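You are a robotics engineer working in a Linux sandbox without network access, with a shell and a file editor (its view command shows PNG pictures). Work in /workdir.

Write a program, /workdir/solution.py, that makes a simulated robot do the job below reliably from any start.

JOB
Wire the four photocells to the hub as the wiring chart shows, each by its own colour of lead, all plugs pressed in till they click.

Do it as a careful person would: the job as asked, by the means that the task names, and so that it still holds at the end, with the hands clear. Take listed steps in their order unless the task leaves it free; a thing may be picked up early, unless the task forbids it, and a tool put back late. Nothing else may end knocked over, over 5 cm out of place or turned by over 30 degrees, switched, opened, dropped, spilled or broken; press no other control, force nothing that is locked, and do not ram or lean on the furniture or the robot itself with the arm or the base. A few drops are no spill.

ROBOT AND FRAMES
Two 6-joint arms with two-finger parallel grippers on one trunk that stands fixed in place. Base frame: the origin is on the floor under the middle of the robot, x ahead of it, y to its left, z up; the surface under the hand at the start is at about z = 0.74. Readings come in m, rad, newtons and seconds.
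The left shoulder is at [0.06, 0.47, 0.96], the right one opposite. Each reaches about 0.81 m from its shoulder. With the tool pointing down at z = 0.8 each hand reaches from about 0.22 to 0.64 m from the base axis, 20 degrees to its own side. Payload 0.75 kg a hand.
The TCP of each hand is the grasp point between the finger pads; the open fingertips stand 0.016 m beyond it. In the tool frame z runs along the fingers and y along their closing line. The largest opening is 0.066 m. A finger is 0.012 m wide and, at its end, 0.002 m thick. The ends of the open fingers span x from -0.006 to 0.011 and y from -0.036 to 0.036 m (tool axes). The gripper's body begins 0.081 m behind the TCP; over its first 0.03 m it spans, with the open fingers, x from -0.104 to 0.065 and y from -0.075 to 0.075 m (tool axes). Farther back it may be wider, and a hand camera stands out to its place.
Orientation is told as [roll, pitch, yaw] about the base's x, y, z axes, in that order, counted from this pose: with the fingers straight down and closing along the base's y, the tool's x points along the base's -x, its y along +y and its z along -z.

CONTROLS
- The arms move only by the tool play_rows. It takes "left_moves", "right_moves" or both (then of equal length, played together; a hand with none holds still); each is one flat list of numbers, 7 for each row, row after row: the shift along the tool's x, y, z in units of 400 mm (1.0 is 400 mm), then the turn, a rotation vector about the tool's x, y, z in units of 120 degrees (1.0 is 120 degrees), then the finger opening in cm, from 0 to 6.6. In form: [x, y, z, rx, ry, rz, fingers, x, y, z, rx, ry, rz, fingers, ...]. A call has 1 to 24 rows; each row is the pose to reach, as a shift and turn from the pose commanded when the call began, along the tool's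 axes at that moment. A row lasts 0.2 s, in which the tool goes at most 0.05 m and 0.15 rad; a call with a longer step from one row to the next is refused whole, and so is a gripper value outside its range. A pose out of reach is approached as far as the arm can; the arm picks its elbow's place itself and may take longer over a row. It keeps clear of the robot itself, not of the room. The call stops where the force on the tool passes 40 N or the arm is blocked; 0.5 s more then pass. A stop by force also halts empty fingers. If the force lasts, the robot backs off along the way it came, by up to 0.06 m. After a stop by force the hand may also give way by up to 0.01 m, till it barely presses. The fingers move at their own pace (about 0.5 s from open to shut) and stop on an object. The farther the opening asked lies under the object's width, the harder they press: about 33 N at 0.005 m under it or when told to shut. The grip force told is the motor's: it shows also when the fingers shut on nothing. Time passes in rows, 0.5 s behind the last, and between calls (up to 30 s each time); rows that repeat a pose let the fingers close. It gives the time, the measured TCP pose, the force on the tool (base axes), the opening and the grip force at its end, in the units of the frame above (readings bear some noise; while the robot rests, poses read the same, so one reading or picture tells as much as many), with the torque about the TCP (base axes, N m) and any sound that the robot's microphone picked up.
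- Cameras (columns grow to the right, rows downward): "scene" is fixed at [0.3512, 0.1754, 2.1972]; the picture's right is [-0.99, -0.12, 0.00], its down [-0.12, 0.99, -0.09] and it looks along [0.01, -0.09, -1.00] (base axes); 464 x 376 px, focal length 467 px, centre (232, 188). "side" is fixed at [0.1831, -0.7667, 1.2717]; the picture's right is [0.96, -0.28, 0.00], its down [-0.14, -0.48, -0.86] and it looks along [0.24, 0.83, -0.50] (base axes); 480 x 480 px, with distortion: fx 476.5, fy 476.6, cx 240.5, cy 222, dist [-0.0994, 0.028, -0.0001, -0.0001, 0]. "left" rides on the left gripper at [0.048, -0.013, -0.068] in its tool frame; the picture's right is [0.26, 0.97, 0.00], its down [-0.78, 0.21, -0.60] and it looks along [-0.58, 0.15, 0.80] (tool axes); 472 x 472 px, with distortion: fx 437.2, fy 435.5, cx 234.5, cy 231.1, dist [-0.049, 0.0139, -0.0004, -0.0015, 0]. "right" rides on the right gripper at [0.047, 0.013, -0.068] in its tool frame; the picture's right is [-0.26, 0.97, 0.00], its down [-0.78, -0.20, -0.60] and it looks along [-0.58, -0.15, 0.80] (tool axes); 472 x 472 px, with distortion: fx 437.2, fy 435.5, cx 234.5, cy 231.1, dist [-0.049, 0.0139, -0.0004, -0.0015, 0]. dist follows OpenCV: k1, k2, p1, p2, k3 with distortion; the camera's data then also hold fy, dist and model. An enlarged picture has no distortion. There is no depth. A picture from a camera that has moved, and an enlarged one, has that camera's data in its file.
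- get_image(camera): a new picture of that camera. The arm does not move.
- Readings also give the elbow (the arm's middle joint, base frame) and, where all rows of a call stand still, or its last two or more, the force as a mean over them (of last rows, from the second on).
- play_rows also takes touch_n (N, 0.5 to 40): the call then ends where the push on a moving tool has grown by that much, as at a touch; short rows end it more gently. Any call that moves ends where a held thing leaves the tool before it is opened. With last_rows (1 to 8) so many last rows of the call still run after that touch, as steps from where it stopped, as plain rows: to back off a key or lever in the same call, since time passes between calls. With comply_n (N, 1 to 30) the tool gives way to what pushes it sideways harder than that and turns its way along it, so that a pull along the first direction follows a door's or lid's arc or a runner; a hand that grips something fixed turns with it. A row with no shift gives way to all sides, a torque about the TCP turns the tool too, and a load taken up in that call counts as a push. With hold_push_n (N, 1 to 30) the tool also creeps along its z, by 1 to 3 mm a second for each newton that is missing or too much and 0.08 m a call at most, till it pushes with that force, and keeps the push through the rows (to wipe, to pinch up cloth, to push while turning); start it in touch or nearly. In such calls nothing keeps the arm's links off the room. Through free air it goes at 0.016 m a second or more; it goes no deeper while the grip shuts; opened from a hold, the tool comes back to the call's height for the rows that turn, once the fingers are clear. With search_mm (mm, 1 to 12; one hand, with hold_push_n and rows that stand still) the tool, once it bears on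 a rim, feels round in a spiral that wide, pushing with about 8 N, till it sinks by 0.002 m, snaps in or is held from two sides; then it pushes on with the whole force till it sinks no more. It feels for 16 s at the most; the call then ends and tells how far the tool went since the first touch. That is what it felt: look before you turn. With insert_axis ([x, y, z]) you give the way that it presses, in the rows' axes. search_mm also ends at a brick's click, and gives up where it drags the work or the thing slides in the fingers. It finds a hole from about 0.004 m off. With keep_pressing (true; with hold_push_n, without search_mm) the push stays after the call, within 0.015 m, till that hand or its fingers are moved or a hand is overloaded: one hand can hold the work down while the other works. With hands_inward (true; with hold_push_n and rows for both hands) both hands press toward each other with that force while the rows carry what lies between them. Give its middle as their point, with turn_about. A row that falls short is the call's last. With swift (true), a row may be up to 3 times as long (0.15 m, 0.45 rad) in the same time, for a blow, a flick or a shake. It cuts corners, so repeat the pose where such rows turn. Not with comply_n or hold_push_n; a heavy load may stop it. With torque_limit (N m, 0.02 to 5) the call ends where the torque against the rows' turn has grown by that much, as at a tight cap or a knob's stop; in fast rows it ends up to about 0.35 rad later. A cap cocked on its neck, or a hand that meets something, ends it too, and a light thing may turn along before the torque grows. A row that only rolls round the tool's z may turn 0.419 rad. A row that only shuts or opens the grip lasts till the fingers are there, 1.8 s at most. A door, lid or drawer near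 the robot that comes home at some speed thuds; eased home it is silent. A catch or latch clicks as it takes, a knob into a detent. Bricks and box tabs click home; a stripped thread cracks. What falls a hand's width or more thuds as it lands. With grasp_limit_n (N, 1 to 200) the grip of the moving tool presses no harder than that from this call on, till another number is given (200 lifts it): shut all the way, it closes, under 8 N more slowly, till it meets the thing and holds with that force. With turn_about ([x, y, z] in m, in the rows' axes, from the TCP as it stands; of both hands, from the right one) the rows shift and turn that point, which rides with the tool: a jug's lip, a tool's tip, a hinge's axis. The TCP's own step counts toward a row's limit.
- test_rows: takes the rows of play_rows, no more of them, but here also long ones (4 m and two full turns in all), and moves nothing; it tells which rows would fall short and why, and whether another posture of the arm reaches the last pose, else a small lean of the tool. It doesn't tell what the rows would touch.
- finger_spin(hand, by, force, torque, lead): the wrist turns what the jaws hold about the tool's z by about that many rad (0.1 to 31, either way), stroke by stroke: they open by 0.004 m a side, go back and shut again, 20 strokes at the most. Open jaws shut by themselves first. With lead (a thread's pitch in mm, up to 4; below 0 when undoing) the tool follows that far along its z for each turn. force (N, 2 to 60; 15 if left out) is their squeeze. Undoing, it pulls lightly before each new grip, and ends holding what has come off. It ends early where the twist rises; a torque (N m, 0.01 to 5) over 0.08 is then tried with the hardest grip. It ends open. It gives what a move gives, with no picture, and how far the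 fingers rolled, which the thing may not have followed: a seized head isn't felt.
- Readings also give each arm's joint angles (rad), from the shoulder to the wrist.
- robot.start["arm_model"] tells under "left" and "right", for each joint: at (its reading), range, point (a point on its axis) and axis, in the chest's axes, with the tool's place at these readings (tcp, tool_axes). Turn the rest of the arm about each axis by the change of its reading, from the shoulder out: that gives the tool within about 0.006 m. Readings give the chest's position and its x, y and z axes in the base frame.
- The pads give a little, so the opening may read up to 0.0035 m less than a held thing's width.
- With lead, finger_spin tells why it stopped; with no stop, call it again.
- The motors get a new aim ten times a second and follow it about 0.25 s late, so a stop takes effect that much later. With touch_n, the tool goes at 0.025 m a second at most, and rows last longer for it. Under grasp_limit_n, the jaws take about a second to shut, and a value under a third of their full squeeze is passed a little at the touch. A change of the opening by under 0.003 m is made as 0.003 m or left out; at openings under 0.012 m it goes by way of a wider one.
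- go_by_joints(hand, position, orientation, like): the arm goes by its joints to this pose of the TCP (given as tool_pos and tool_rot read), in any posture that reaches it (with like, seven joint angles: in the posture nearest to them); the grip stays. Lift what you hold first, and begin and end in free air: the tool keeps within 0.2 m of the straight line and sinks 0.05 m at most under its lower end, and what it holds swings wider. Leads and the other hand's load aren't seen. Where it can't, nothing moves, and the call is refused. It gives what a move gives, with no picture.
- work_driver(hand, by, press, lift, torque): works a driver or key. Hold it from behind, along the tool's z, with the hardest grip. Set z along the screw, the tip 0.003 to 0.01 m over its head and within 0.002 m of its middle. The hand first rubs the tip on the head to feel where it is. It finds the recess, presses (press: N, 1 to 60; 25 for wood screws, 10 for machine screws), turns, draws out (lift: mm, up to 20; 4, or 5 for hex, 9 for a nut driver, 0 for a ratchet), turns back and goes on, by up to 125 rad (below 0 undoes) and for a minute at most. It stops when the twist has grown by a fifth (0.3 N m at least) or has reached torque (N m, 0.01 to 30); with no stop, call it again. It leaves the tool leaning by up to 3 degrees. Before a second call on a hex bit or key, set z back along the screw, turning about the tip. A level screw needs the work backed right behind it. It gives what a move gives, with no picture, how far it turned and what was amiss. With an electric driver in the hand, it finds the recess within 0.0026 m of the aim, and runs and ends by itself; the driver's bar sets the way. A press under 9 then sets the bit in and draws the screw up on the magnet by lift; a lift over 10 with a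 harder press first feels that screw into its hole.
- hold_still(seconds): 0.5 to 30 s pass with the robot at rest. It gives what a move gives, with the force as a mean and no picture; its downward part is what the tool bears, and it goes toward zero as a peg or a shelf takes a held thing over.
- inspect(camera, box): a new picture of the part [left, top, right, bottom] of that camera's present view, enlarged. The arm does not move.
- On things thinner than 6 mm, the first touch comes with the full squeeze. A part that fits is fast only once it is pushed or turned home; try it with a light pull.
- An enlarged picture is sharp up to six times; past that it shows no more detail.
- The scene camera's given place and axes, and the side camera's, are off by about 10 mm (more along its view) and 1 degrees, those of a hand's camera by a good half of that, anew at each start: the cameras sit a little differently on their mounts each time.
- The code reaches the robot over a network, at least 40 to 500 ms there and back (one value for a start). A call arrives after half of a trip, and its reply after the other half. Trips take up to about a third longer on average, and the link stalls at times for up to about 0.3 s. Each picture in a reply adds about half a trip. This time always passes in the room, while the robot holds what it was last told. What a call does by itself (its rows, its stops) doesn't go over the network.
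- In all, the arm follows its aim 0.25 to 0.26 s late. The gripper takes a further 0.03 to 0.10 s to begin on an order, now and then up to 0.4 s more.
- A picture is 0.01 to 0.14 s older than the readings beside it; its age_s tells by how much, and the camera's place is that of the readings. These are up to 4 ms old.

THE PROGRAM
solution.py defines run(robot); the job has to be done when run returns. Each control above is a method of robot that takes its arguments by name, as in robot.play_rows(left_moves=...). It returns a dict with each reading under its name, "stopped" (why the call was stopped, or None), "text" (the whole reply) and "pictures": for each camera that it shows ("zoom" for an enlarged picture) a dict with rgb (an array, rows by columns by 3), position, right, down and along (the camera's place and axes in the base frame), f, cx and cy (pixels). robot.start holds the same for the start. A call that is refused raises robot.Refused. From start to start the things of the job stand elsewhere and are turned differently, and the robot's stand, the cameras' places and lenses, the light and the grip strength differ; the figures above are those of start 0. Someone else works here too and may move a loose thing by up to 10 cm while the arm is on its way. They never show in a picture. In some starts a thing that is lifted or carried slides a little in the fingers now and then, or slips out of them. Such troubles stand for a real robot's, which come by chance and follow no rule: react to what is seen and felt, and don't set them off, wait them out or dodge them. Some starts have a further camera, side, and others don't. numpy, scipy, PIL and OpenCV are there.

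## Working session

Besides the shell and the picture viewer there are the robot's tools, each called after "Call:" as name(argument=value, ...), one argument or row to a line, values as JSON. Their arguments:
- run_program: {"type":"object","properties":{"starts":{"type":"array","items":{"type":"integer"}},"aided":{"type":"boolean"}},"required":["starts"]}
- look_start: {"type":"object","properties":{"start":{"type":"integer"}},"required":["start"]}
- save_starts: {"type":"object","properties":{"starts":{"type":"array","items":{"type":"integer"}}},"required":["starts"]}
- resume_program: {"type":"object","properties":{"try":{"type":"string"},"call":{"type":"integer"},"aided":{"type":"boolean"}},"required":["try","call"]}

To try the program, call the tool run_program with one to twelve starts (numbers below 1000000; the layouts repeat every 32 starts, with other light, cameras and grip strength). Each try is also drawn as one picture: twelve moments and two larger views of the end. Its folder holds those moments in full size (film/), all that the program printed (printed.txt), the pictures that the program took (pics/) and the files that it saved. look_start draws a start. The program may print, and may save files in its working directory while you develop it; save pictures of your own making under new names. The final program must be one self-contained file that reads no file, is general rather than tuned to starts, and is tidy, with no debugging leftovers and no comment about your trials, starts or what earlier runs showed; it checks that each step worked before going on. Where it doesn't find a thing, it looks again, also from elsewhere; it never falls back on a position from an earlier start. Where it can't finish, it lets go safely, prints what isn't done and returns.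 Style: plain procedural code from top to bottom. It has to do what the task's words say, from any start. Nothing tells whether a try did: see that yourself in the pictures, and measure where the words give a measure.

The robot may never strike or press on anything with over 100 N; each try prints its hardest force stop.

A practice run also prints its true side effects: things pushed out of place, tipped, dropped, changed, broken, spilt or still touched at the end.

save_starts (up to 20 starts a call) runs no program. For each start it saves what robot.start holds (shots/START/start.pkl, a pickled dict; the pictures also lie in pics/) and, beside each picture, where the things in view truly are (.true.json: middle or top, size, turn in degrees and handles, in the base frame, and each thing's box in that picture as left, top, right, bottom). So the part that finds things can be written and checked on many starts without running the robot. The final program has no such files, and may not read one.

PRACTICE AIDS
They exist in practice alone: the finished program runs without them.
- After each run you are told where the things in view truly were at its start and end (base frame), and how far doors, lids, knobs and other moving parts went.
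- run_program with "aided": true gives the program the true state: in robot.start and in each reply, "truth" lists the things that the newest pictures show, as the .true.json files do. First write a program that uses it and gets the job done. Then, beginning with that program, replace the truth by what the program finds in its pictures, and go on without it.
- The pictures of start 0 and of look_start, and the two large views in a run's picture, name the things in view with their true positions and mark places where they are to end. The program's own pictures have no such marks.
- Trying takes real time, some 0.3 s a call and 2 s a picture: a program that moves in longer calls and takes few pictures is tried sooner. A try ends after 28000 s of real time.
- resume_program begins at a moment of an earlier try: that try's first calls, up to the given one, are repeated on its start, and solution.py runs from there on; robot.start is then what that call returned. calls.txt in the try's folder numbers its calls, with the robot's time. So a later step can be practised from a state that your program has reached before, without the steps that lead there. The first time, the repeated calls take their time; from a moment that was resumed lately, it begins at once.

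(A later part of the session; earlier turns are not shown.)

```bash
cd /workdir && cat src/00_head.py src/10_geometry.py src/20_arm.py; cat exp/dbg.py exp/job.py
```

```text
"""Wire the four photocells to the hub as the wiring chart shows."""

from collections import Counter
from contextlib import suppress
from types import SimpleNamespace

import cv2
import numpy as np
from scipy import ndimage
from scipy.optimize import least_squares
from scipy.spatial import KDTree
from scipy.spatial.transform import Rotation

UP = np.array([0.0, 0.0, 1.0])
FINGERS_DOWN = np.diag([-1.0, 1.0, -1.0])
TABLE_Z = 0.74
SIDE = {"left": 1, "right": -1}
COLOURS = ("red", "green", "blue", "yellow")

# What is known of the robot and the bench; filled in as the job goes on.
known = SimpleNamespace()


class Trouble(Exception):
    """A step did not work."""


# ---------------------------------------------------------------- geometry

def unit(v):
    v = np.asarray(v, float)
    return v / (np.linalg.norm(v, axis=-1, keepdims=True) + 1e-12)


def turn(vector):
    return Rotation.from_rotvec(vector).as_matrix()


def turn_of(R):
    return Rotation.from_matrix(R).as_rotvec()


def pose(R=np.eye(3), p=(0, 0, 0)):
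    T = np.eye(4)
    T[:3, :3], T[:3, 3] = R, p
    return T


def inverse(T):
    return pose(T[:3, :3].T, -T[:3, :3].T @ T[:3, 3])


def apply(T, points):
    return np.asarray(points, float) @ T[:3, :3].T + T[:3, 3]


def shifted(T, by):
    return pose(T[:3, :3], T[:3, 3] + by)


def nudged(T, step):
    """T after a shift (step[:3]) and a turn (step[3:]) in its own axes."""
    return T @ pose(turn(step[3:]), step[:3])


def frame_along(z, p=(0, 0, 0)):
    """Some frame at p with the given z axis."""
    z = unit(z)
    x = unit(np.cross(np.eye(3)[np.argmin(np.abs(z))], z))
    return pose(np.column_stack([x, np.cross(z, x), z]), p)


def swing(a, b):
    """The smallest rotation that takes direction a to direction b."""
    axis = np.cross(unit(a), unit(b))
    return turn(unit(axis) * np.arctan2(np.linalg.norm(axis), unit(a) @ unit(b)))


def angle_between(a, b):
    return np.arccos(np.clip(unit(a) @ unit(b), -1, 1))


def aim(heading, dip):
    """Tool axes: fingers toward heading, dipping below level, camera underneath."""
    z = np.array([np.cos(heading) * np.cos(dip), np.sin(heading) * np.cos(dip), -np.sin(dip)])
    y = np.array([-np.sin(heading), np.cos(heading), 0])
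    return np.column_stack([np.cross(y, z), y, z])


def grid(*axes):
    return np.stack(np.meshgrid(*axes, indexing="ij"), -1).reshape(-1, len(axes))


# ---------------------------------------------------------------- the arms

UPPER_ARM, FOREARM, HAND, ELBOW_BEND = 0.30585, 0.30, 0.1997, 0.19595
JOINTS_LOW = np.array([-3.0, -1.75, 0.45, -2.85, 0.3, -2.85])
JOINTS_HIGH = np.array([3.0, 1.17, 3.0, 2.85, 2.1, 2.85])
DEAD_BAND = np.radians([0.25, 0.52, 0.38, 0.1, 0.05, 0.15])
STIFFNESS = np.array([44, 225, 200, 42, 40, 7.0])  # N m for each rad that a joint is held off its aim


def about_z(a):
    c, s = np.cos(a), np.sin(a)
    return np.array([[c, -s, 0], [s, c, 0], [0, 0, 1]])


def about_y(a):
    c, s = np.cos(a), np.sin(a)
    return np.array([[c, 0, s], [0, 1, 0], [-s, 0, c]])


def other(hand):
    return "right" if hand == "left" else "left"


def shoulder(hand):
    return np.array([0.06, 0.47 * SIDE[hand], 0.96])


def tool_at(hand, q):
    s = -SIDE[hand]
    upper = about_z(s * q[0]) @ about_y(q[1] + ELBOW_BEND)
    fore = about_z(s * q[0]) @ about_y(q[1] + q[2])
    R = fore @ about_z(s * q[3]) @ about_y(q[4]) @ about_z(s * q[5])
    return pose(R, shoulder(hand) + UPPER_ARM * upper[:, 2] + FOREARM * fore[:, 2] + HAND * R[:, 2])


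def joints_for(hand, T):
    """Joint angles for a tool pose, elbow up; the arm is stretched where the pose is too far."""
    s, wrist = -SIDE[hand], T[:3, 3] - HAND * T[:3, 2] - shoulder(hand)
    heading = np.arctan2(wrist[1], wrist[0])
    bend = np.arccos(np.clip((wrist @ wrist - UPPER_ARM ** 2 - FOREARM ** 2) / (2 * UPPER_ARM * FOREARM), -1, 1))
    lean = (np.arctan2(np.hypot(*wrist[:2]), wrist[2])
            - np.arctan2(FOREARM * np.sin(bend), UPPER_ARM + FOREARM * np.cos(bend)))
    M = (about_z(heading) @ about_y(lean + bend)).T @ T[:3, :3]
    return np.array([s * heading, lean - ELBOW_BEND, bend + ELBOW_BEND, s * np.arctan2(M[1, 2], M[0, 2]),
                     np.arccos(np.clip(M[2, 2], -1, 1)), s * np.arctan2(M[2, 1], -M[2, 0])])


def read_tool(hand):
    R = Rotation.from_euler("xyz", known.last[hand + "_tool_rot"]).as_matrix() @ FINGERS_DOWN
    return pose(R, known.last[hand + "_tool_pos"])


def read_joints(hand):
    return np.delete(np.array(known.last[hand + "_joint angles"], float), 2)


def corrected(hand, T, q, offsets):
    """The true pose of a tool that reads T at joint readings q."""
    return tool_at(hand, q + offsets) @ inverse(tool_at(hand, q)) @ T


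def tool(hand):
    return corrected(hand, read_tool(hand), read_joints(hand), known.offsets[hand])


def width(hand):
    return known.last[hand + "_width"]


def keep(reply):
    known.last = reply
    known.sounds.update(sound for sound in ("snap", "pop") if sound in str(reply.get("heard")))
    if reply.get("heard") or reply.get("stopped"): log("HEARD", reply.get("heard"), "STOP", reply.get("stopped"))  #D
    return reply


def rest(seconds=0.5):
    return keep(known.robot.hold_still(seconds=seconds))


def play(steps, **options):
    """Play poses that are given, for each hand, in its present tool frame."""
    moves = {hand + "_moves": [float(v) for D in rows for v in (
        *D[:3, 3] / 0.4, *turn_of(D[:3, :3]) / np.radians(120), 100 * known.opening[hand])]
        for hand, rows in steps.items()}
    try:
        stopped = keep(known.robot.play_rows(**moves, **options))["stopped"]
    except known.robot.Refused as refusal:
        stopped = str(refusal)
    if stopped:
        raise Trouble(stopped)


def past_friction(hand, line):
    """Joint angles to ask for along a line: a joint that turns back must first cross its dead band."""
    start, wound, asked = known.wound[hand], known.wound[hand], [line[0]]
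    for q, change in zip(line[1:], np.diff(line, axis=0)):
        wound = np.clip(wound + 4 * change, -DEAD_BAND, DEAD_BAND)
        asked.append(q + wound - start)
    known.wound[hand] = wound
    return asked


def longest_step(path):
    """The longest step of a path in metres, with turns counted by a lever of 0.3 m."""
    return max(max(np.linalg.norm(B[:3, 3] - A[:3, 3]), np.linalg.norm(turn_of(A[:3, :3].T @ B[:3, :3])) * 0.3)
               for A, B in zip(path, path[1:]))


def slopes_of(hand, q, point=(0, 0, 0)):
    """How a point of the tool moves with each joint (3 by 6)."""
    at = apply(tool_at(hand, q), point)
    return np.column_stack([(apply(tool_at(hand, q + 1e-5 * e), point) - at) / 1e-5 for e in np.eye(6)])


def per_newton(hand, q, point):
    """How far each joint is to be asked past its place for a point of the tool to push down with one newton."""
    return -slopes_of(hand, q, point)[2] / STIFFNESS


def joint_line(hand, first, last, shares):
    """Joint angles at shares of the way from first to last, with the TCP going straight."""
    ends = [tool_at(hand, q)[:3, 3] for q in (first, last)]
    line = first + np.outer(shares, last - first)
    for q, goal in zip(line, ends[0] + np.outer(shares, ends[1] - ends[0])):
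        for _ in range(4):
            slopes, miss = slopes_of(hand, q)[:, :3], goal - tool_at(hand, q)[:3, 3]
            q[:3] += np.linalg.solve(slopes.T @ slopes + 0.003 * np.eye(3), slopes.T @ miss)
    return line


def glide(goals, step=0.036, ramp=1, **options):
    """Take one hand or both straight to true poses, speeding up and slowing down over ramp rows."""
    ends = {hand: (joints_for(hand, read_tool(hand)), joints_for(hand, T) - known.offsets[hand])
            for hand, T in goals.items()}
    count = ramp
    while True:
        shares = np.r_[0, np.cumsum(np.convolve(np.ones(count) / count, np.ones(ramp) / ramp))]
        lines = {hand: joint_line(hand, *ends[hand], shares) for hand in ends}
        longest = max(longest_step([tool_at(hand, q) for q in line]) for hand, line in lines.items())
        if longest <= step:
            break
        count = int(count * longest / step) + 1
        if count > 300:
            raise Trouble("no way for the arm")
    paths = {hand: [tool_at(hand, q) for q in past_friction(hand, line)] for hand, line in lines.items()}
    for first in range(0, len(shares) - 1, 24):
        play({hand: [inverse(path[first]) @ T for T in path[first + 1:first + 25]] for hand, path in paths.items()},
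             **options)


def move(hand, T, step=0.036):
    glide({hand: T}, step)


def carry(hand, T):
    """Move a hand from which a lead hangs; ramps as long as one swing of it leave it hanging still."""
    glide({hand: T}, ramp=6)


def move_by(hand, shift, step=0.036):
    move(hand, shifted(tool(hand), shift), step)


def feel_toward(hand, T):
    """Move a hand toward a pose, but stop as soon as something holds it back. Tells whether it got there."""
    try:
        glide({hand: T}, 0.02, touch_n=20)  # the joints' friction alone can read as 15 N
    except Trouble:
        log("FELT", hand, tool(hand)[:3, 3], T[:3, 3], known.last[hand + "_ft_force"])  #D
        shot("felt")  #D
        return False
    return True


def settle(hand, T, within=0.0012, tries=4):
    """Correct the hand's place till it lies at T; the joints' friction holds it off."""
    for _ in range(tries):
        if np.linalg.norm(T[:3, 3] - tool(hand)[:3, 3]) < within:
            break
        move(hand, T, 0.025)
    if np.linalg.norm(T[:3, 3] - tool(hand)[:3, 3]) > 0.008:
        raise Trouble(f"the {hand} hand does not get to its place")


def strain(hand, T):
    """How far a pose lies outside the joints' easy range (below 0: inside), in rad."""
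    q = joints_for(hand, T)
    return np.max([JOINTS_LOW - q, q - JOINTS_HIGH])


def set_fingers(hand, opening):
    known.opening[hand] = opening
    play({hand: [pose()]})


def bear_on(hand, point, forces, done):
    """Push a point of the tool straight down (below 0: pull it up) with one force after the other till done(force).

    The joints are springs, so each is asked past its place by its share of the load; a plain move
    of the tool would push sideways as well. Where the tool still drifts aside, it is steered back.
    The wrist rocks a little, which keeps a pin from jamming.
    """
    start = asked = joints_for(hand, read_tool(hand))
    slopes, first = slopes_of(hand, start, point), apply(read_tool(hand), point)
    load, steering = per_newton(hand, start, point), np.zeros(6)
    rocking = np.outer([1, 1, -1, -1, 1, 1, -1, -1, 0], [0, 0, 0, 0, 0, 0.03])

    def ask(line):
        play({hand: [inverse(tool_at(hand, asked)) @ tool_at(hand, q) for q in line]})
        return line[-1]

    for force in forces:
        drift = (apply(read_tool(hand), point) - first) * [1, 1, 0]
        steering[:3] -= np.linalg.pinv(slopes[:, :3]) @ unit(drift) * np.clip(np.linalg.norm(drift) - 0.0012, 0, 0.002)
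        loaded = start + force * load + steering
        asked = ask([*np.linspace(asked, loaded, 3)[1:], *(loaded + rocking)])
        if done(force):
            break
    ask(np.linspace(asked, joints_for(hand, read_tool(hand)), 6)[1:])
    known.wound[hand] = np.zeros(6)


# ======== development helpers (not part of the final program)
import pickle, time, os
np.set_printoptions(precision=4, suppress=True, linewidth=200)
LOG = []
def truth(name, r=None):
    return [t for t in (r or known.last).get('truth', []) if t['name'] == name]
def true_plugs(c, r=None):
    out = []
    for t in truth(c + ' plug', r):
        yaw, tilt = np.radians([t.get('yaw', 0), t.get('tilt', 0)])
        out.append((np.array(t['centre']), t.get('yaw'), t.get('tilt')))
    return out
def say(h, tag=''):
    r = known.last; T = tool(h)
    print(tag, r['time_s'], T[:3, 3], 'z', T[:3, 2].round(3), 'F', r[h + '_ft_force'], 'w', r[h + '_width'], r[h + '_grip_force'], r['stopped'] or '')
def extra(r=None):
    r = r or known.last
    log('   ', {k: v for k, v in r.items() if k not in ('text', 'truth', 'pictures', 'time_s', 'stopped') and not k.startswith(('left_', 'right_', 'chest')) and 'joints allow' not in k})
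def snap(cam, box=None, tag=''):
    r = known.robot.inspect(camera=cam, box=[int(b) for b in box]) if box is not None else known.robot.get_image(camera=cam)
    p = r['pictures']['zoom' if box is not None else cam]
    LOG.append(dict(cam=cam, tag=tag, pic=p, truth=r.get('truth'), tool={h: tool(h) for h in SIDE}, width={h: width(h) for h in SIDE}))
    return r
def around(cam, X, size, tag=''):
    c = known.cams[cam]; d = np.array(X) - c['position']; z = d @ c['along']
    u = c['cx'] + c['f'] * (d @ c['right']) / z; v = c['cy'] + c['f'] * (d @ c['down']) / z
    H, W = c['rgb'].shape[:2]
    u = np.clip(u, size / 2, W - size / 2); v = np.clip(v, size / 2, H - size / 2)
    return snap(cam, [u - size / 2, v - size / 2, u + size / 2, v + size / 2], tag)
def dump():
    pickle.dump(LOG, open('log.pkl', 'wb'))
    save_state()
def save_state(name='state.pkl'):
    pickle.dump({k: v for k, v in vars(known).items() if k not in ('robot',)}, open(name, 'wb'))
def show_calibration():
    log('rig', known.rig[:3, 3], turn_of(known.rig[:3, :3])[2], 'rms', calibrate(), 'sightings', len(known.sightings))
    for h in SIDE: log(h, np.degrees(known.offsets[h]).round(2), known.mount[h][:3, 3])
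def resume(robot, path):
    vars(known).update(pickle.load(open(path, 'rb')))
    known.robot = robot
    rest()
OUT = open('trace.txt', 'w')
def log(*a):
    print(round(known.last['time_s']), *[np.round(x, 3) if isinstance(x, float) else x for x in a], file=OUT, flush=True)

TAG = ['']
_take = take
def take(camera, box=None):
    p = _take(camera, box)
    LOG.append(dict(cam=camera, tag=TAG[0], pic=dict(p, rgb=cv2.imencode('.jpg', p['rgb'], [cv2.IMWRITE_JPEG_QUALITY, 90, cv2.IMWRITE_JPEG_SAMPLING_FACTOR, cv2.IMWRITE_JPEG_SAMPLING_FACTOR_444])[1]), t=known.last['time_s'], tool={h: tool(h) for h in SIDE},
                    width={h: width(h) for h in SIDE}, held=dict(getattr(known, 'held', {})), seated=dict(known.seated)))
    return p
def snap(cam, tag=''):
    TAG[0]=tag; take(cam); TAG[0]=''
def look(h,place,tag):
    u=np.clip(project(dict(known.lens[h],pose=tool(h)@known.mount[h]),place+0.006*UP),80,390)
    TAG[0]='look '+tag; take(h,[*(u-80),*(u+80)]); TAG[0]=''
def shot(tag,span=0.45):
    TAG[0]='shot '+tag; scene_view(apply(known.rig,[0.05,0,0]),span); TAG[0]=''

STEPS = []
_log = log
def log(*a):
    _log(*a)
    if a and a[0] in ('STEP', 'plug in', 'MARK'):
        STEPS.append(pickle.loads(pickle.dumps({k: v for k, v in vars(known).items() if k not in ('robot', 'lens', 'scene', 'last', 'sightings')} | dict(t=known.last['time_s']))))
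        pickle.dump(STEPS, open('steps.pkl', 'wb'))
def resume_step(robot, run):
    """state0.pkl plus the last step's state before the moment resumed"""
    vars(known).update(pickle.load(open(f'/workdir/runs/{run}/state0.pkl', 'rb')))
    known.robot = robot; r = robot.hold_still(seconds=0.5)
    vars(known).update([s for s in pickle.load(open(f'/workdir/runs/{run}/steps.pkl', 'rb')) if s['t'] <= r['time_s']][-1])
    keep(r); save_state('state0.pkl')
_run = run
def run(robot):
    try:
        _run(robot)
    except Exception as e:
        import traceback; traceback.print_exc(file=OUT); print('CRASH',repr(e))
    finally:
        dump()
```

```bash
cd /workdir && for s in 0 2 9; do echo "== $s"; grep -vE '^[0-9]+ (grip|pick error|pick )' runs/040_start$s/trace.txt | cut -c1-170; done; cat at.py
```

```text
== 0
10 rig scene [0.3898 0.0911 0.7479] 0.815
85 scene [-0.0129  0.0091 -0.0035] 0.908
115 HEARD thud STOP None
156 HEARD thud STOP None
193 hanging [0.3366 0.0295 0.9526] [ 0.0071 -0.0275 -0.9996] 1.0 1.0
195 hanging [0.3318 0.0258 0.9538] [-0.0669 -0.0737 -0.995 ] 1.0 1.0
198 hanging [0.3352 0.0282 0.9533] [ 0.0035 -0.0265 -0.9996] 1.0 1.0
198 MARK before (array([-0.034 , -0.0076,  0.3748]), array([ 0.0035, -0.0265, -0.9996]))
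254 caged 0.0
261 comb 0.229 -0.105 0.0 [0.8, 0.7, 4.0] [6.4, -7.4, 5.0]
263 comb 0.241 0.008 0.0 [1.3, 0.5, 4.7] [5.9, -7.1, 3.8]
265 comb 0.253 0.021 0.0 [0.7, 1.7, 4.4] [5.9, -6.2, 3.3]
267 comb 0.266 -0.018 0.0 [1.1, 1.0, 4.2] [5.6, -6.1, 3.7]
269 comb 0.279 -0.011 0.0 [1.6, -0.4, 3.4] [5.5, -5.5, 3.7]
271 comb 0.291 -0.101 0.0 [1.2, 1.1, 3.7] [4.4, -5.3, 1.6]
273 comb 0.303 -0.216 0.0 [1.1, 0.4, 4.0] [4.3, -4.4, 2.3]
275 comb 0.315 -0.302 0.0 [1.1, 1.8, 3.9] [3.2, -4.8, 2.0]
277 comb 0.325 -0.391 0.0 [1.3, 1.9, 4.3] [2.8, -3.0, 1.9]
279 comb 0.338 -0.484 0.0 [0.7, 1.0, 4.1] [3.4, -3.5, 1.8]
281 comb 0.35 -0.631 0.0 [1.4, 1.4, 4.1] [2.4, -2.2, 1.9]
283 comb 0.363 -0.724 0.0 [1.6, 0.9, 3.7] [2.7, -3.2, 1.5]
285 comb 0.374 -0.818 0.0 [1.2, 0.9, 2.8] [2.1, -2.5, 0.8]
287 comb 0.386 -1.114 0.0 [1.7, 1.5, 3.6] [2.1, -2.5, 1.5]
290 comb 0.399 -1.306 0.0 [1.3, 0.6, 4.2] [1.9, -1.9, 1.2]
292 comb 0.41 -1.42 0.0 [1.8, 1.0, 3.2] [3.2, -1.7, 0.8]
294 comb 0.419 -1.421 0.0 [1.1, 1.2, 6.9] [1.9, -2.3, -0.4]
296 comb 0.423 1.294 0.0 [1.3, -0.2, 9.2] [0.6, -0.9, -3.9]
298 comb 0.43 6.335 0.0 [2.7, 2.0, 10.6] [1.8, 0.3, -6.0]
304 straight True
325 hanging [0.3411 0.0376 0.9582] [-0.0123 -0.061  -0.9981] 1.0 1.0
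327 hanging [0.345  0.0454 0.9564] [ 0.0231 -0.0278 -0.9993] 1.0 0.955
330 hanging [0.3429 0.0452 0.9568] [ 0.02   -0.0223 -0.9996] 1.0 0.909
330 MARK after (array([-0.0424, -0.0163,  0.3789]), array([ 0.02  , -0.0223, -0.9996]))
342 lay [0.3    0.4    0.7463] [-1.  0.  0.]
397 HEARD thud STOP None
Traceback (most recent call last):
  File "solution.py", line 2030, in run
    grab(colour, hand)
    ~~~~^^^^^^^^^^^^^^
  File "solution.py", line 2016, in grab
    pick_up(colour, way, wanted)
    ~~~~~~~^^^^^^^^^^^^^^^^^^^^^
  File "solution.py", line 1337, in pick_up
    hand, planned = way.hand, way
                    ^^^^^^^^
AttributeError: 'NoneType' object has no attribute 'hand'
== 2
7 rig scene [0.3275 0.1369 0.7484] 0.668
68 scene [-0.0285  0.0089  0.0025] 0.768
91 HEARD thud STOP None
129 HEARD thud STOP None
160 hanging [0.335  0.0478 0.9519] [ 0.0061 -0.0071 -1.    ] 1.0 1.0
162 hanging [0.3331 0.0396 0.9517] [ 0.0166 -0.0225 -0.9996] 1.0 1.0
164 hanging [0.3304 0.0371 0.9524] [ 0.0189 -0.0228 -0.9996] 1.0 1.0
164 MARK before (array([-0.0293, -0.0133,  0.376 ]), array([ 0.0189, -0.0228, -0.9996]))
210 caged 0.0
216 comb 0.231 -0.067 0.0 [1.5, -0.9, 3.2] [7.4, -6.1, 3.0]
218 comb 0.243 0.029 0.0 [0.2, 0.7, 4.3] [6.1, -7.5, 3.4]
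219 comb 0.255 0.035 0.0 [0.4, -0.2, 3.4] [4.9, -6.2, 3.0]
221 comb 0.267 0.029 0.0 [0.8, 0.8, 2.9] [5.9, -5.7, 3.5]
222 comb 0.279 -0.075 0.0 [0.4, 0.3, 2.7] [5.0, -5.8, 2.2]
224 comb 0.292 -0.15 0.0 [0.8, 0.9, 2.8] [5.1, -5.0, 3.4]
225 comb 0.304 -0.238 0.0 [0.5, 0.4, 2.5] [4.2, -4.8, 3.0]
227 comb 0.316 -0.345 0.0 [1.2, -0.1, 3.9] [4.4, -5.1, 1.7]
228 comb 0.328 -0.253 0.0 [0.4, 0.7, 3.4] [5.1, -4.0, 2.0]
229 comb 0.34 -0.358 0.0 [0.1, 0.5, 3.2] [3.1, -3.6, 1.4]
231 comb 0.353 -0.359 0.0 [1.2, 0.5, 3.9] [4.1, -4.6, 1.7]
232 comb 0.364 -0.462 0.0 [0.6, 1.5, 4.2] [4.3, -3.9, 1.6]
233 comb 0.376 -0.663 0.0 [0.6, 0.7, 3.5] [3.1, -3.0, 1.7]
234 comb 0.388 -0.77 0.0 [0.8, 0.8, 4.1] [3.1, -4.0, 2.1]
236 comb 0.4 -0.863 0.0 [-0.1, -0.3, 4.7] [3.8, -2.9, 1.8]
237 comb 0.413 -0.966 0.0 [0.9, 0.2, 2.9] [3.3, -3.2, 0.6]
238 comb 0.419 -0.968 0.0 [1.4, 1.3, 5.5] [3.1, -3.1, -0.2]
240 comb 0.425 2.219 0.0 [0.3, 0.2, 10.4] [1.3, -0.8, -3.4]
241 comb 0.431 6.842 0.0 [0.2, -0.5, 12.0] [-0.2, 1.1, -7.0]
245 straight True
263 hanging [0.3426 0.0347 0.9581] [ 0.0328 -0.0666 -0.9972] 0.98977053 0.977
265 hanging [0.3358 0.039  0.9573] [ 0.0278 -0.0466 -0.9985] 0.99704397 1.0
267 hanging [0.3328 0.0367 0.9583] [ 0.0263 -0.0473 -0.9985] 1.0 1.0
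267 MARK after (array([-0.0341, -0.0068,  0.3788]), array([ 0.0263, -0.0473, -0.9985]))
277 lay [0.3    0.4    0.7463] [-1.  0.  0.]
323 HEARD thud STOP None
349 HEARD thud, thud STOP None
384 hanging [ 0.3528 -0.0547  0.9638] [ 0.336  -0.0116 -0.9418] 1.0 0.996
386 hanging [ 0.3531 -0.0407  0.9627] [ 0.3121  0.0616 -0.9481] 0.99305993 1.0
388 hanging [ 0.3505 -0.0372  0.9632] [ 0.3304  0.0588 -0.942 ] 0.9947069 0.996
388 MARK before (array([-0.0486,  0.014 ,  0.3628]), array([ 0.3304,  0.0588, -0.942 ]))
434 caged 0.0
440 comb 0.23 -0.332 0.0 [0.9, -0.9, 3.6] [5.2, 6.2, 2.7]
441 comb 0.242 -0.335 0.0 [1.3, -0.7, 3.7] [4.3, 5.8, 1.9]
442 comb 0.254 -0.433 0.0 [0.9, -0.1, 3.6] [5.3, 6.1, 1.2]
444 comb 0.266 -0.538 0.0 [1.1, 0.5, 3.1] [4.0, 4.6, 2.3]
445 comb 0.278 -0.537 0.0 [1.0, -1.2, 3.2] [5.1, 6.6, 1.4]
446 comb 0.29 -0.545 0.0 [1.7, -0.5, 3.5] [3.5, 4.9, 1.4]
448 comb 0.303 -0.646 0.0 [1.6, -1.9, 2.8] [5.1, 5.1, 1.4]
449 comb 0.314 -0.749 0.0 [1.6, -0.4, 3.0] [4.5, 5.2, 1.7]
450 comb 0.327 -0.847 0.0 [1.0, -1.1, 3.4] [3.7, 4.6, 1.5]
452 comb 0.339 -1.033 0.0 [1.2, -0.4, 3.3] [3.6, 3.5, 1.5]
453 comb 0.351 -1.139 0.0 [0.9, -0.1, 4.4] [4.5, 4.6, 1.2]
454 comb 0.363 -1.237 0.0 [1.3, -1.1, 2.8] [3.7, 3.1, 0.4]
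455 comb 0.374 -1.335 0.0 [1.1, -1.9, 3.2] [3.5, 3.1, 1.1]
457 comb 0.386 -1.438 0.0 [0.6, -0.5, 2.5] [3.8, 3.3, 0.4]
458 comb 0.398 -1.548 0.0 [1.5, -1.0, 3.2] [3.3, 3.5, 2.2]
459 comb 0.404 -1.104 0.0 [1.2, -0.7, 7.6] [2.8, 3.2, -0.5]
460 comb 0.409 2.459 0.0 [1.2, -1.5, 10.4] [0.3, 1.1, -5.9]
462 comb 0.415 6.892 0.0 [2.8, -2.3, 13.5] [-0.1, 0.7, -7.0]
466 straight True
484 hanging [ 0.3486 -0.0386  0.9698] [ 0.1493 -0.0872 -0.9849] 0.99563026 1.0
486 hanging [ 0.355  -0.0503  0.9668] [ 0.0962 -0.0826 -0.9919] 0.99984 1.0
488 hanging [ 0.3457 -0.044   0.9682] [ 0.0346 -0.0406 -0.9986] 0.9997386 0.992
490 hanging [ 0.3476 -0.0452  0.9679] [ 0.0339 -0.0364 -0.9988] 0.99144375 1.0
490 MARK after (array([-0.0481,  0.0149,  0.3703]), array([ 0.0339, -0.0364, -0.9988]))
500 lay [ 0.3    -0.4     0.7463] [-1.  0.  0.]
== 9
7 rig scene [0.3307 0.0314 0.7481] 0.763
65 scene [-0.0257 -0.0009  0.0023] 0.924
93 HEARD thud STOP None
122 HEARD thud STOP None
160 hanging [0.3559 0.1043 0.9957] [ 0.1686  0.6109 -0.7736] 0.63975334 0.773
162 hanging [0.359  0.0997 0.972 ] [ 0.3345  0.678  -0.6546] 0.6958333 0.905
164 hanging [0.3006 0.0537 0.97  ] [-0.5204  0.0316 -0.8533] 0.72486067 0.842
166 hanging [0.3613 0.1006 0.9708] [ 0.2721  0.6457 -0.7134] 0.7380905 0.957
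169 hanging [0.3071 0.0591 0.9686] [ 0.0176  0.4345 -0.9005] 0.74434346 0.789
171 hanging [0.3621 0.1018 0.9702] [ 0.2555  0.6429 -0.7221] 0.7370355 0.95
173 hanging [0.2979 0.0524 0.969 ] [ 0.019   0.4515 -0.8921] 0.7462299 0.789
176 hanging [0.3621 0.1015 0.97  ] [ 0.2525  0.6344 -0.7306] 0.75058293 0.88
178 hanging [0.3159 0.0686 0.9626] [ 0.2663  0.6157 -0.7416] 0.74689084 0.824
180 hanging [0.2984 0.0525 0.969 ] [-0.4106  0.1318 -0.9022] 0.75041854 0.8
183 hanging [0.3618 0.1006 0.9701] [ 0.2757  0.6408 -0.7165] 0.78928393 0.842
185 hanging [0.3616 0.1009 0.9694] [-0.6149  0.0396 -0.7876] 0.76854587 0.799
185 MARK before (array([-0.0616, -0.0777,  0.3636]), array([-0.6149,  0.0396, -0.7876]))
233 caged 0.0
239 comb 0.232 0.448 0.0 [1.7, 0.2, 3.0] [6.8, -6.6, 4.3]
240 comb 0.244 0.457 0.0 [0.9, 0.8, 4.0] [6.6, -6.4, 4.2]
241 comb 0.256 0.496 0.0 [-0.2, 0.1, 3.6] [6.4, -7.1, 4.4]
242 comb 0.268 0.453 0.0 [1.7, -0.3, 3.5] [6.0, -6.8, 3.7]
244 comb 0.28 0.362 0.0 [1.1, 0.4, 3.9] [5.4, -5.0, 3.3]
245 comb 0.292 0.379 0.0 [1.2, 0.0, 2.7] [5.2, -5.6, 2.5]
246 comb 0.305 0.396 0.0 [1.0, 0.2, 3.6] [5.6, -5.3, 3.0]
248 comb 0.316 0.253 0.0 [1.2, 1.2, 3.5] [3.7, -4.4, 2.3]
249 comb 0.328 0.162 0.0 [0.6, 0.2, 3.9] [4.9, -4.9, 2.2]
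250 comb 0.34 0.197 0.0 [1.4, -0.2, 3.4] [4.3, -4.9, 2.5]
251 comb 0.351 0.235 0.0 [0.4, 0.1, 3.0] [1.1, -2.0, 0.5]
253 comb 0.364 0.051 0.0 [1.2, 1.4, 3.2] [2.7, -1.2, -0.7]
254 comb 0.375 -0.232 0.0 [0.7, 0.4, 3.2] [2.0, -1.8, -0.3]
255 comb 0.387 -0.348 0.0 [1.3, 0.2, 4.1] [1.4, -0.9, 0.1]
257 comb 0.4 -0.469 0.0 [2.0, 1.0, 2.4] [2.6, -1.7, -0.1]
258 comb 0.411 -0.56 0.0 [1.5, -0.2, 4.7] [0.9, -2.5, -0.1]
259 comb 0.418 -0.056 0.0 [0.4, -0.1, 6.0] [1.3, -2.3, -0.9]
261 comb 0.422 2.345 0.0 [0.9, 1.2, 9.1] [1.1, -0.2, -5.0]
262 comb 0.43 7.703 0.0 [0.5, 0.3, 12.5] [-0.4, 0.6, -8.0]
266 straight True
284 hanging [0.3491 0.0502 0.9803] [-0.3113  0.076  -0.9473] 1.0 1.0
286 hanging [0.3472 0.0553 0.9803] [-0.3507  0.0734 -0.9336] 1.0 1.0
286 MARK after (array([-0.0477, -0.0262,  0.355 ]), array([-0.3507,  0.0734, -0.9336]))
296 lay [0.3    0.4    0.7463] [-1.  0.  0.]
341 HEARD thud STOP None
371 HEARD thud STOP None
410 hanging [ 0.327  -0.0437  0.9756] [-0.19   -0.5014 -0.8441] 1.0 1.0
412 hanging [ 0.3249 -0.0357  0.9753] [-0.2511 -0.4366 -0.8639] 1.0 1.0
414 hanging [ 0.3251 -0.0358  0.9753] [-0.226  -0.4576 -0.8599] 1.0 1.0
414 MARK before (array([-0.0258,  0.0097,  0.3581]), array([-0.226 , -0.4576, -0.8599]))
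461 caged 0.0
467 comb 0.233 -0.354 0.0 [1.1, -0.1, 3.5] [6.9, 6.4, 3.7]
468 comb 0.244 -0.355 0.0 [0.7, -0.3, 4.3] [7.0, 6.6, 3.9]
469 comb 0.256 -0.358 0.0 [0.9, 0.0, 3.0] [6.1, 6.6, 3.9]
471 comb 0.269 -0.353 0.0 [0.7, -0.7, 3.8] [7.1, 5.5, 2.5]
472 comb 0.28 -0.559 0.0 [0.1, -0.3, 3.3] [5.9, 6.2, 2.4]
473 comb 0.292 -0.663 0.0 [1.6, -0.3, 3.4] [5.3, 5.8, 3.5]
475 comb 0.304 -0.664 0.0 [1.1, -1.0, 3.3] [5.6, 5.2, 2.7]
476 comb 0.317 -0.758 0.0 [1.3, -0.6, 3.6] [5.0, 5.5, 3.2]
477 comb 0.328 -0.759 0.0 [0.4, -0.1, 3.0] [5.2, 4.6, 2.8]
478 comb 0.341 -0.76 0.0 [1.3, 0.2, 2.7] [5.1, 4.7, 1.9]
480 comb 0.352 -0.861 0.0 [1.1, -1.5, 3.6] [4.9, 4.8, 1.9]
481 comb 0.364 -0.965 0.0 [1.5, 0.1, 2.8] [4.7, 4.4, 2.0]
482 comb 0.376 -1.068 0.0 [1.2, -1.8, 3.8] [3.2, 3.3, 2.0]
484 comb 0.389 -1.166 0.0 [0.8, 0.6, 3.2] [3.2, 4.3, 1.3]
485 comb 0.4 -1.17 0.0 [0.3, -0.4, 4.1] [3.4, 3.4, 1.1]
486 comb 0.412 -1.273 0.0 [2.5, -1.4, 3.3] [3.5, 3.2, 1.3]
488 comb 0.424 -1.274 0.0 [1.7, -1.0, 2.6] [3.8, 3.4, 1.8]
489 comb 0.433 -1.275 0.0 [0.8, -0.9, 5.2] [2.4, 3.7, 0.1]
491 comb 0.443 -0.772 0.0 [1.2, -0.9, 6.4] [2.5, 3.3, -0.5]
492 comb 0.449 2.554 0.0 [0.3, 0.7, 10.8] [0.0, 1.1, -4.9]
494 comb 0.458 6.402 0.0 [-1.2, 0.8, 13.1] [0.5, -0.6, -8.4]
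498 straight True
517 hanging [ 0.3392 -0.0395  0.9671] [-0.09   -0.1874 -0.9782] 1.0 1.0
519 hanging [ 0.3343 -0.0445  0.9669] [-0.1379 -0.1951 -0.971 ] 1.0 1.0
521 hanging [ 0.3253 -0.0407  0.9684] [-0.2221 -0.1476 -0.9638] 1.0 1.0
523 hanging [ 0.3313 -0.0453  0.9676] [-0.1632 -0.1815 -0.9697] 1.0 1.0
526 hanging [ 0.3279 -0.0433  0.9686] [-0.1735 -0.178  -0.9686] 1.0 1.0
526 MARK after (array([-0.0295,  0.0124,  0.3702]), array([-0.1735, -0.178 , -0.9686]))
535 lay [ 0.3    -0.4     0.7463] [-1.  0.  0.]
# at.py COLS RUN:t0:t1[:cam/tag substring] ... -> tmp/a.png of pictures taken in those time spans
import sys
exec(open('dev.py').read())
ims=[]
for a in sys.argv[2:]:
    run,t0,t1,*sel=a.split(':'); L=logs(run)
    for i,e in enumerate(L):
        if float(t0)<=round(e['t'])<=float(t1) and (not sel or sel[0] in e['cam']+'/'+e['tag']):
            s=float(os.environ.get('S',0.6)); im=cv2.resize(np.clip(e['pic']['rgb']*float(os.environ.get('G',1.2)),0,255).astype('u1'),(int(472*s),int(472*s)),interpolation=cv2.INTER_AREA)
            cv2.putText(im,f"{run[9:]} #{i} {e['tag']} t{e['t']:.0f}",(4,im.shape[0]-6),0,.42,(255,0,255),1);ims.append(im)
mont(ims[:24],int(sys.argv[1]),'tmp/a.png')
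```

```bash
cd /workdir && PYTHONPATH=$PYTHONPATH:. S=0.55 python at.py 6 040_start9:184:234 040_start9:258:263 040_start9:285:290
```

```text
(no output)
```

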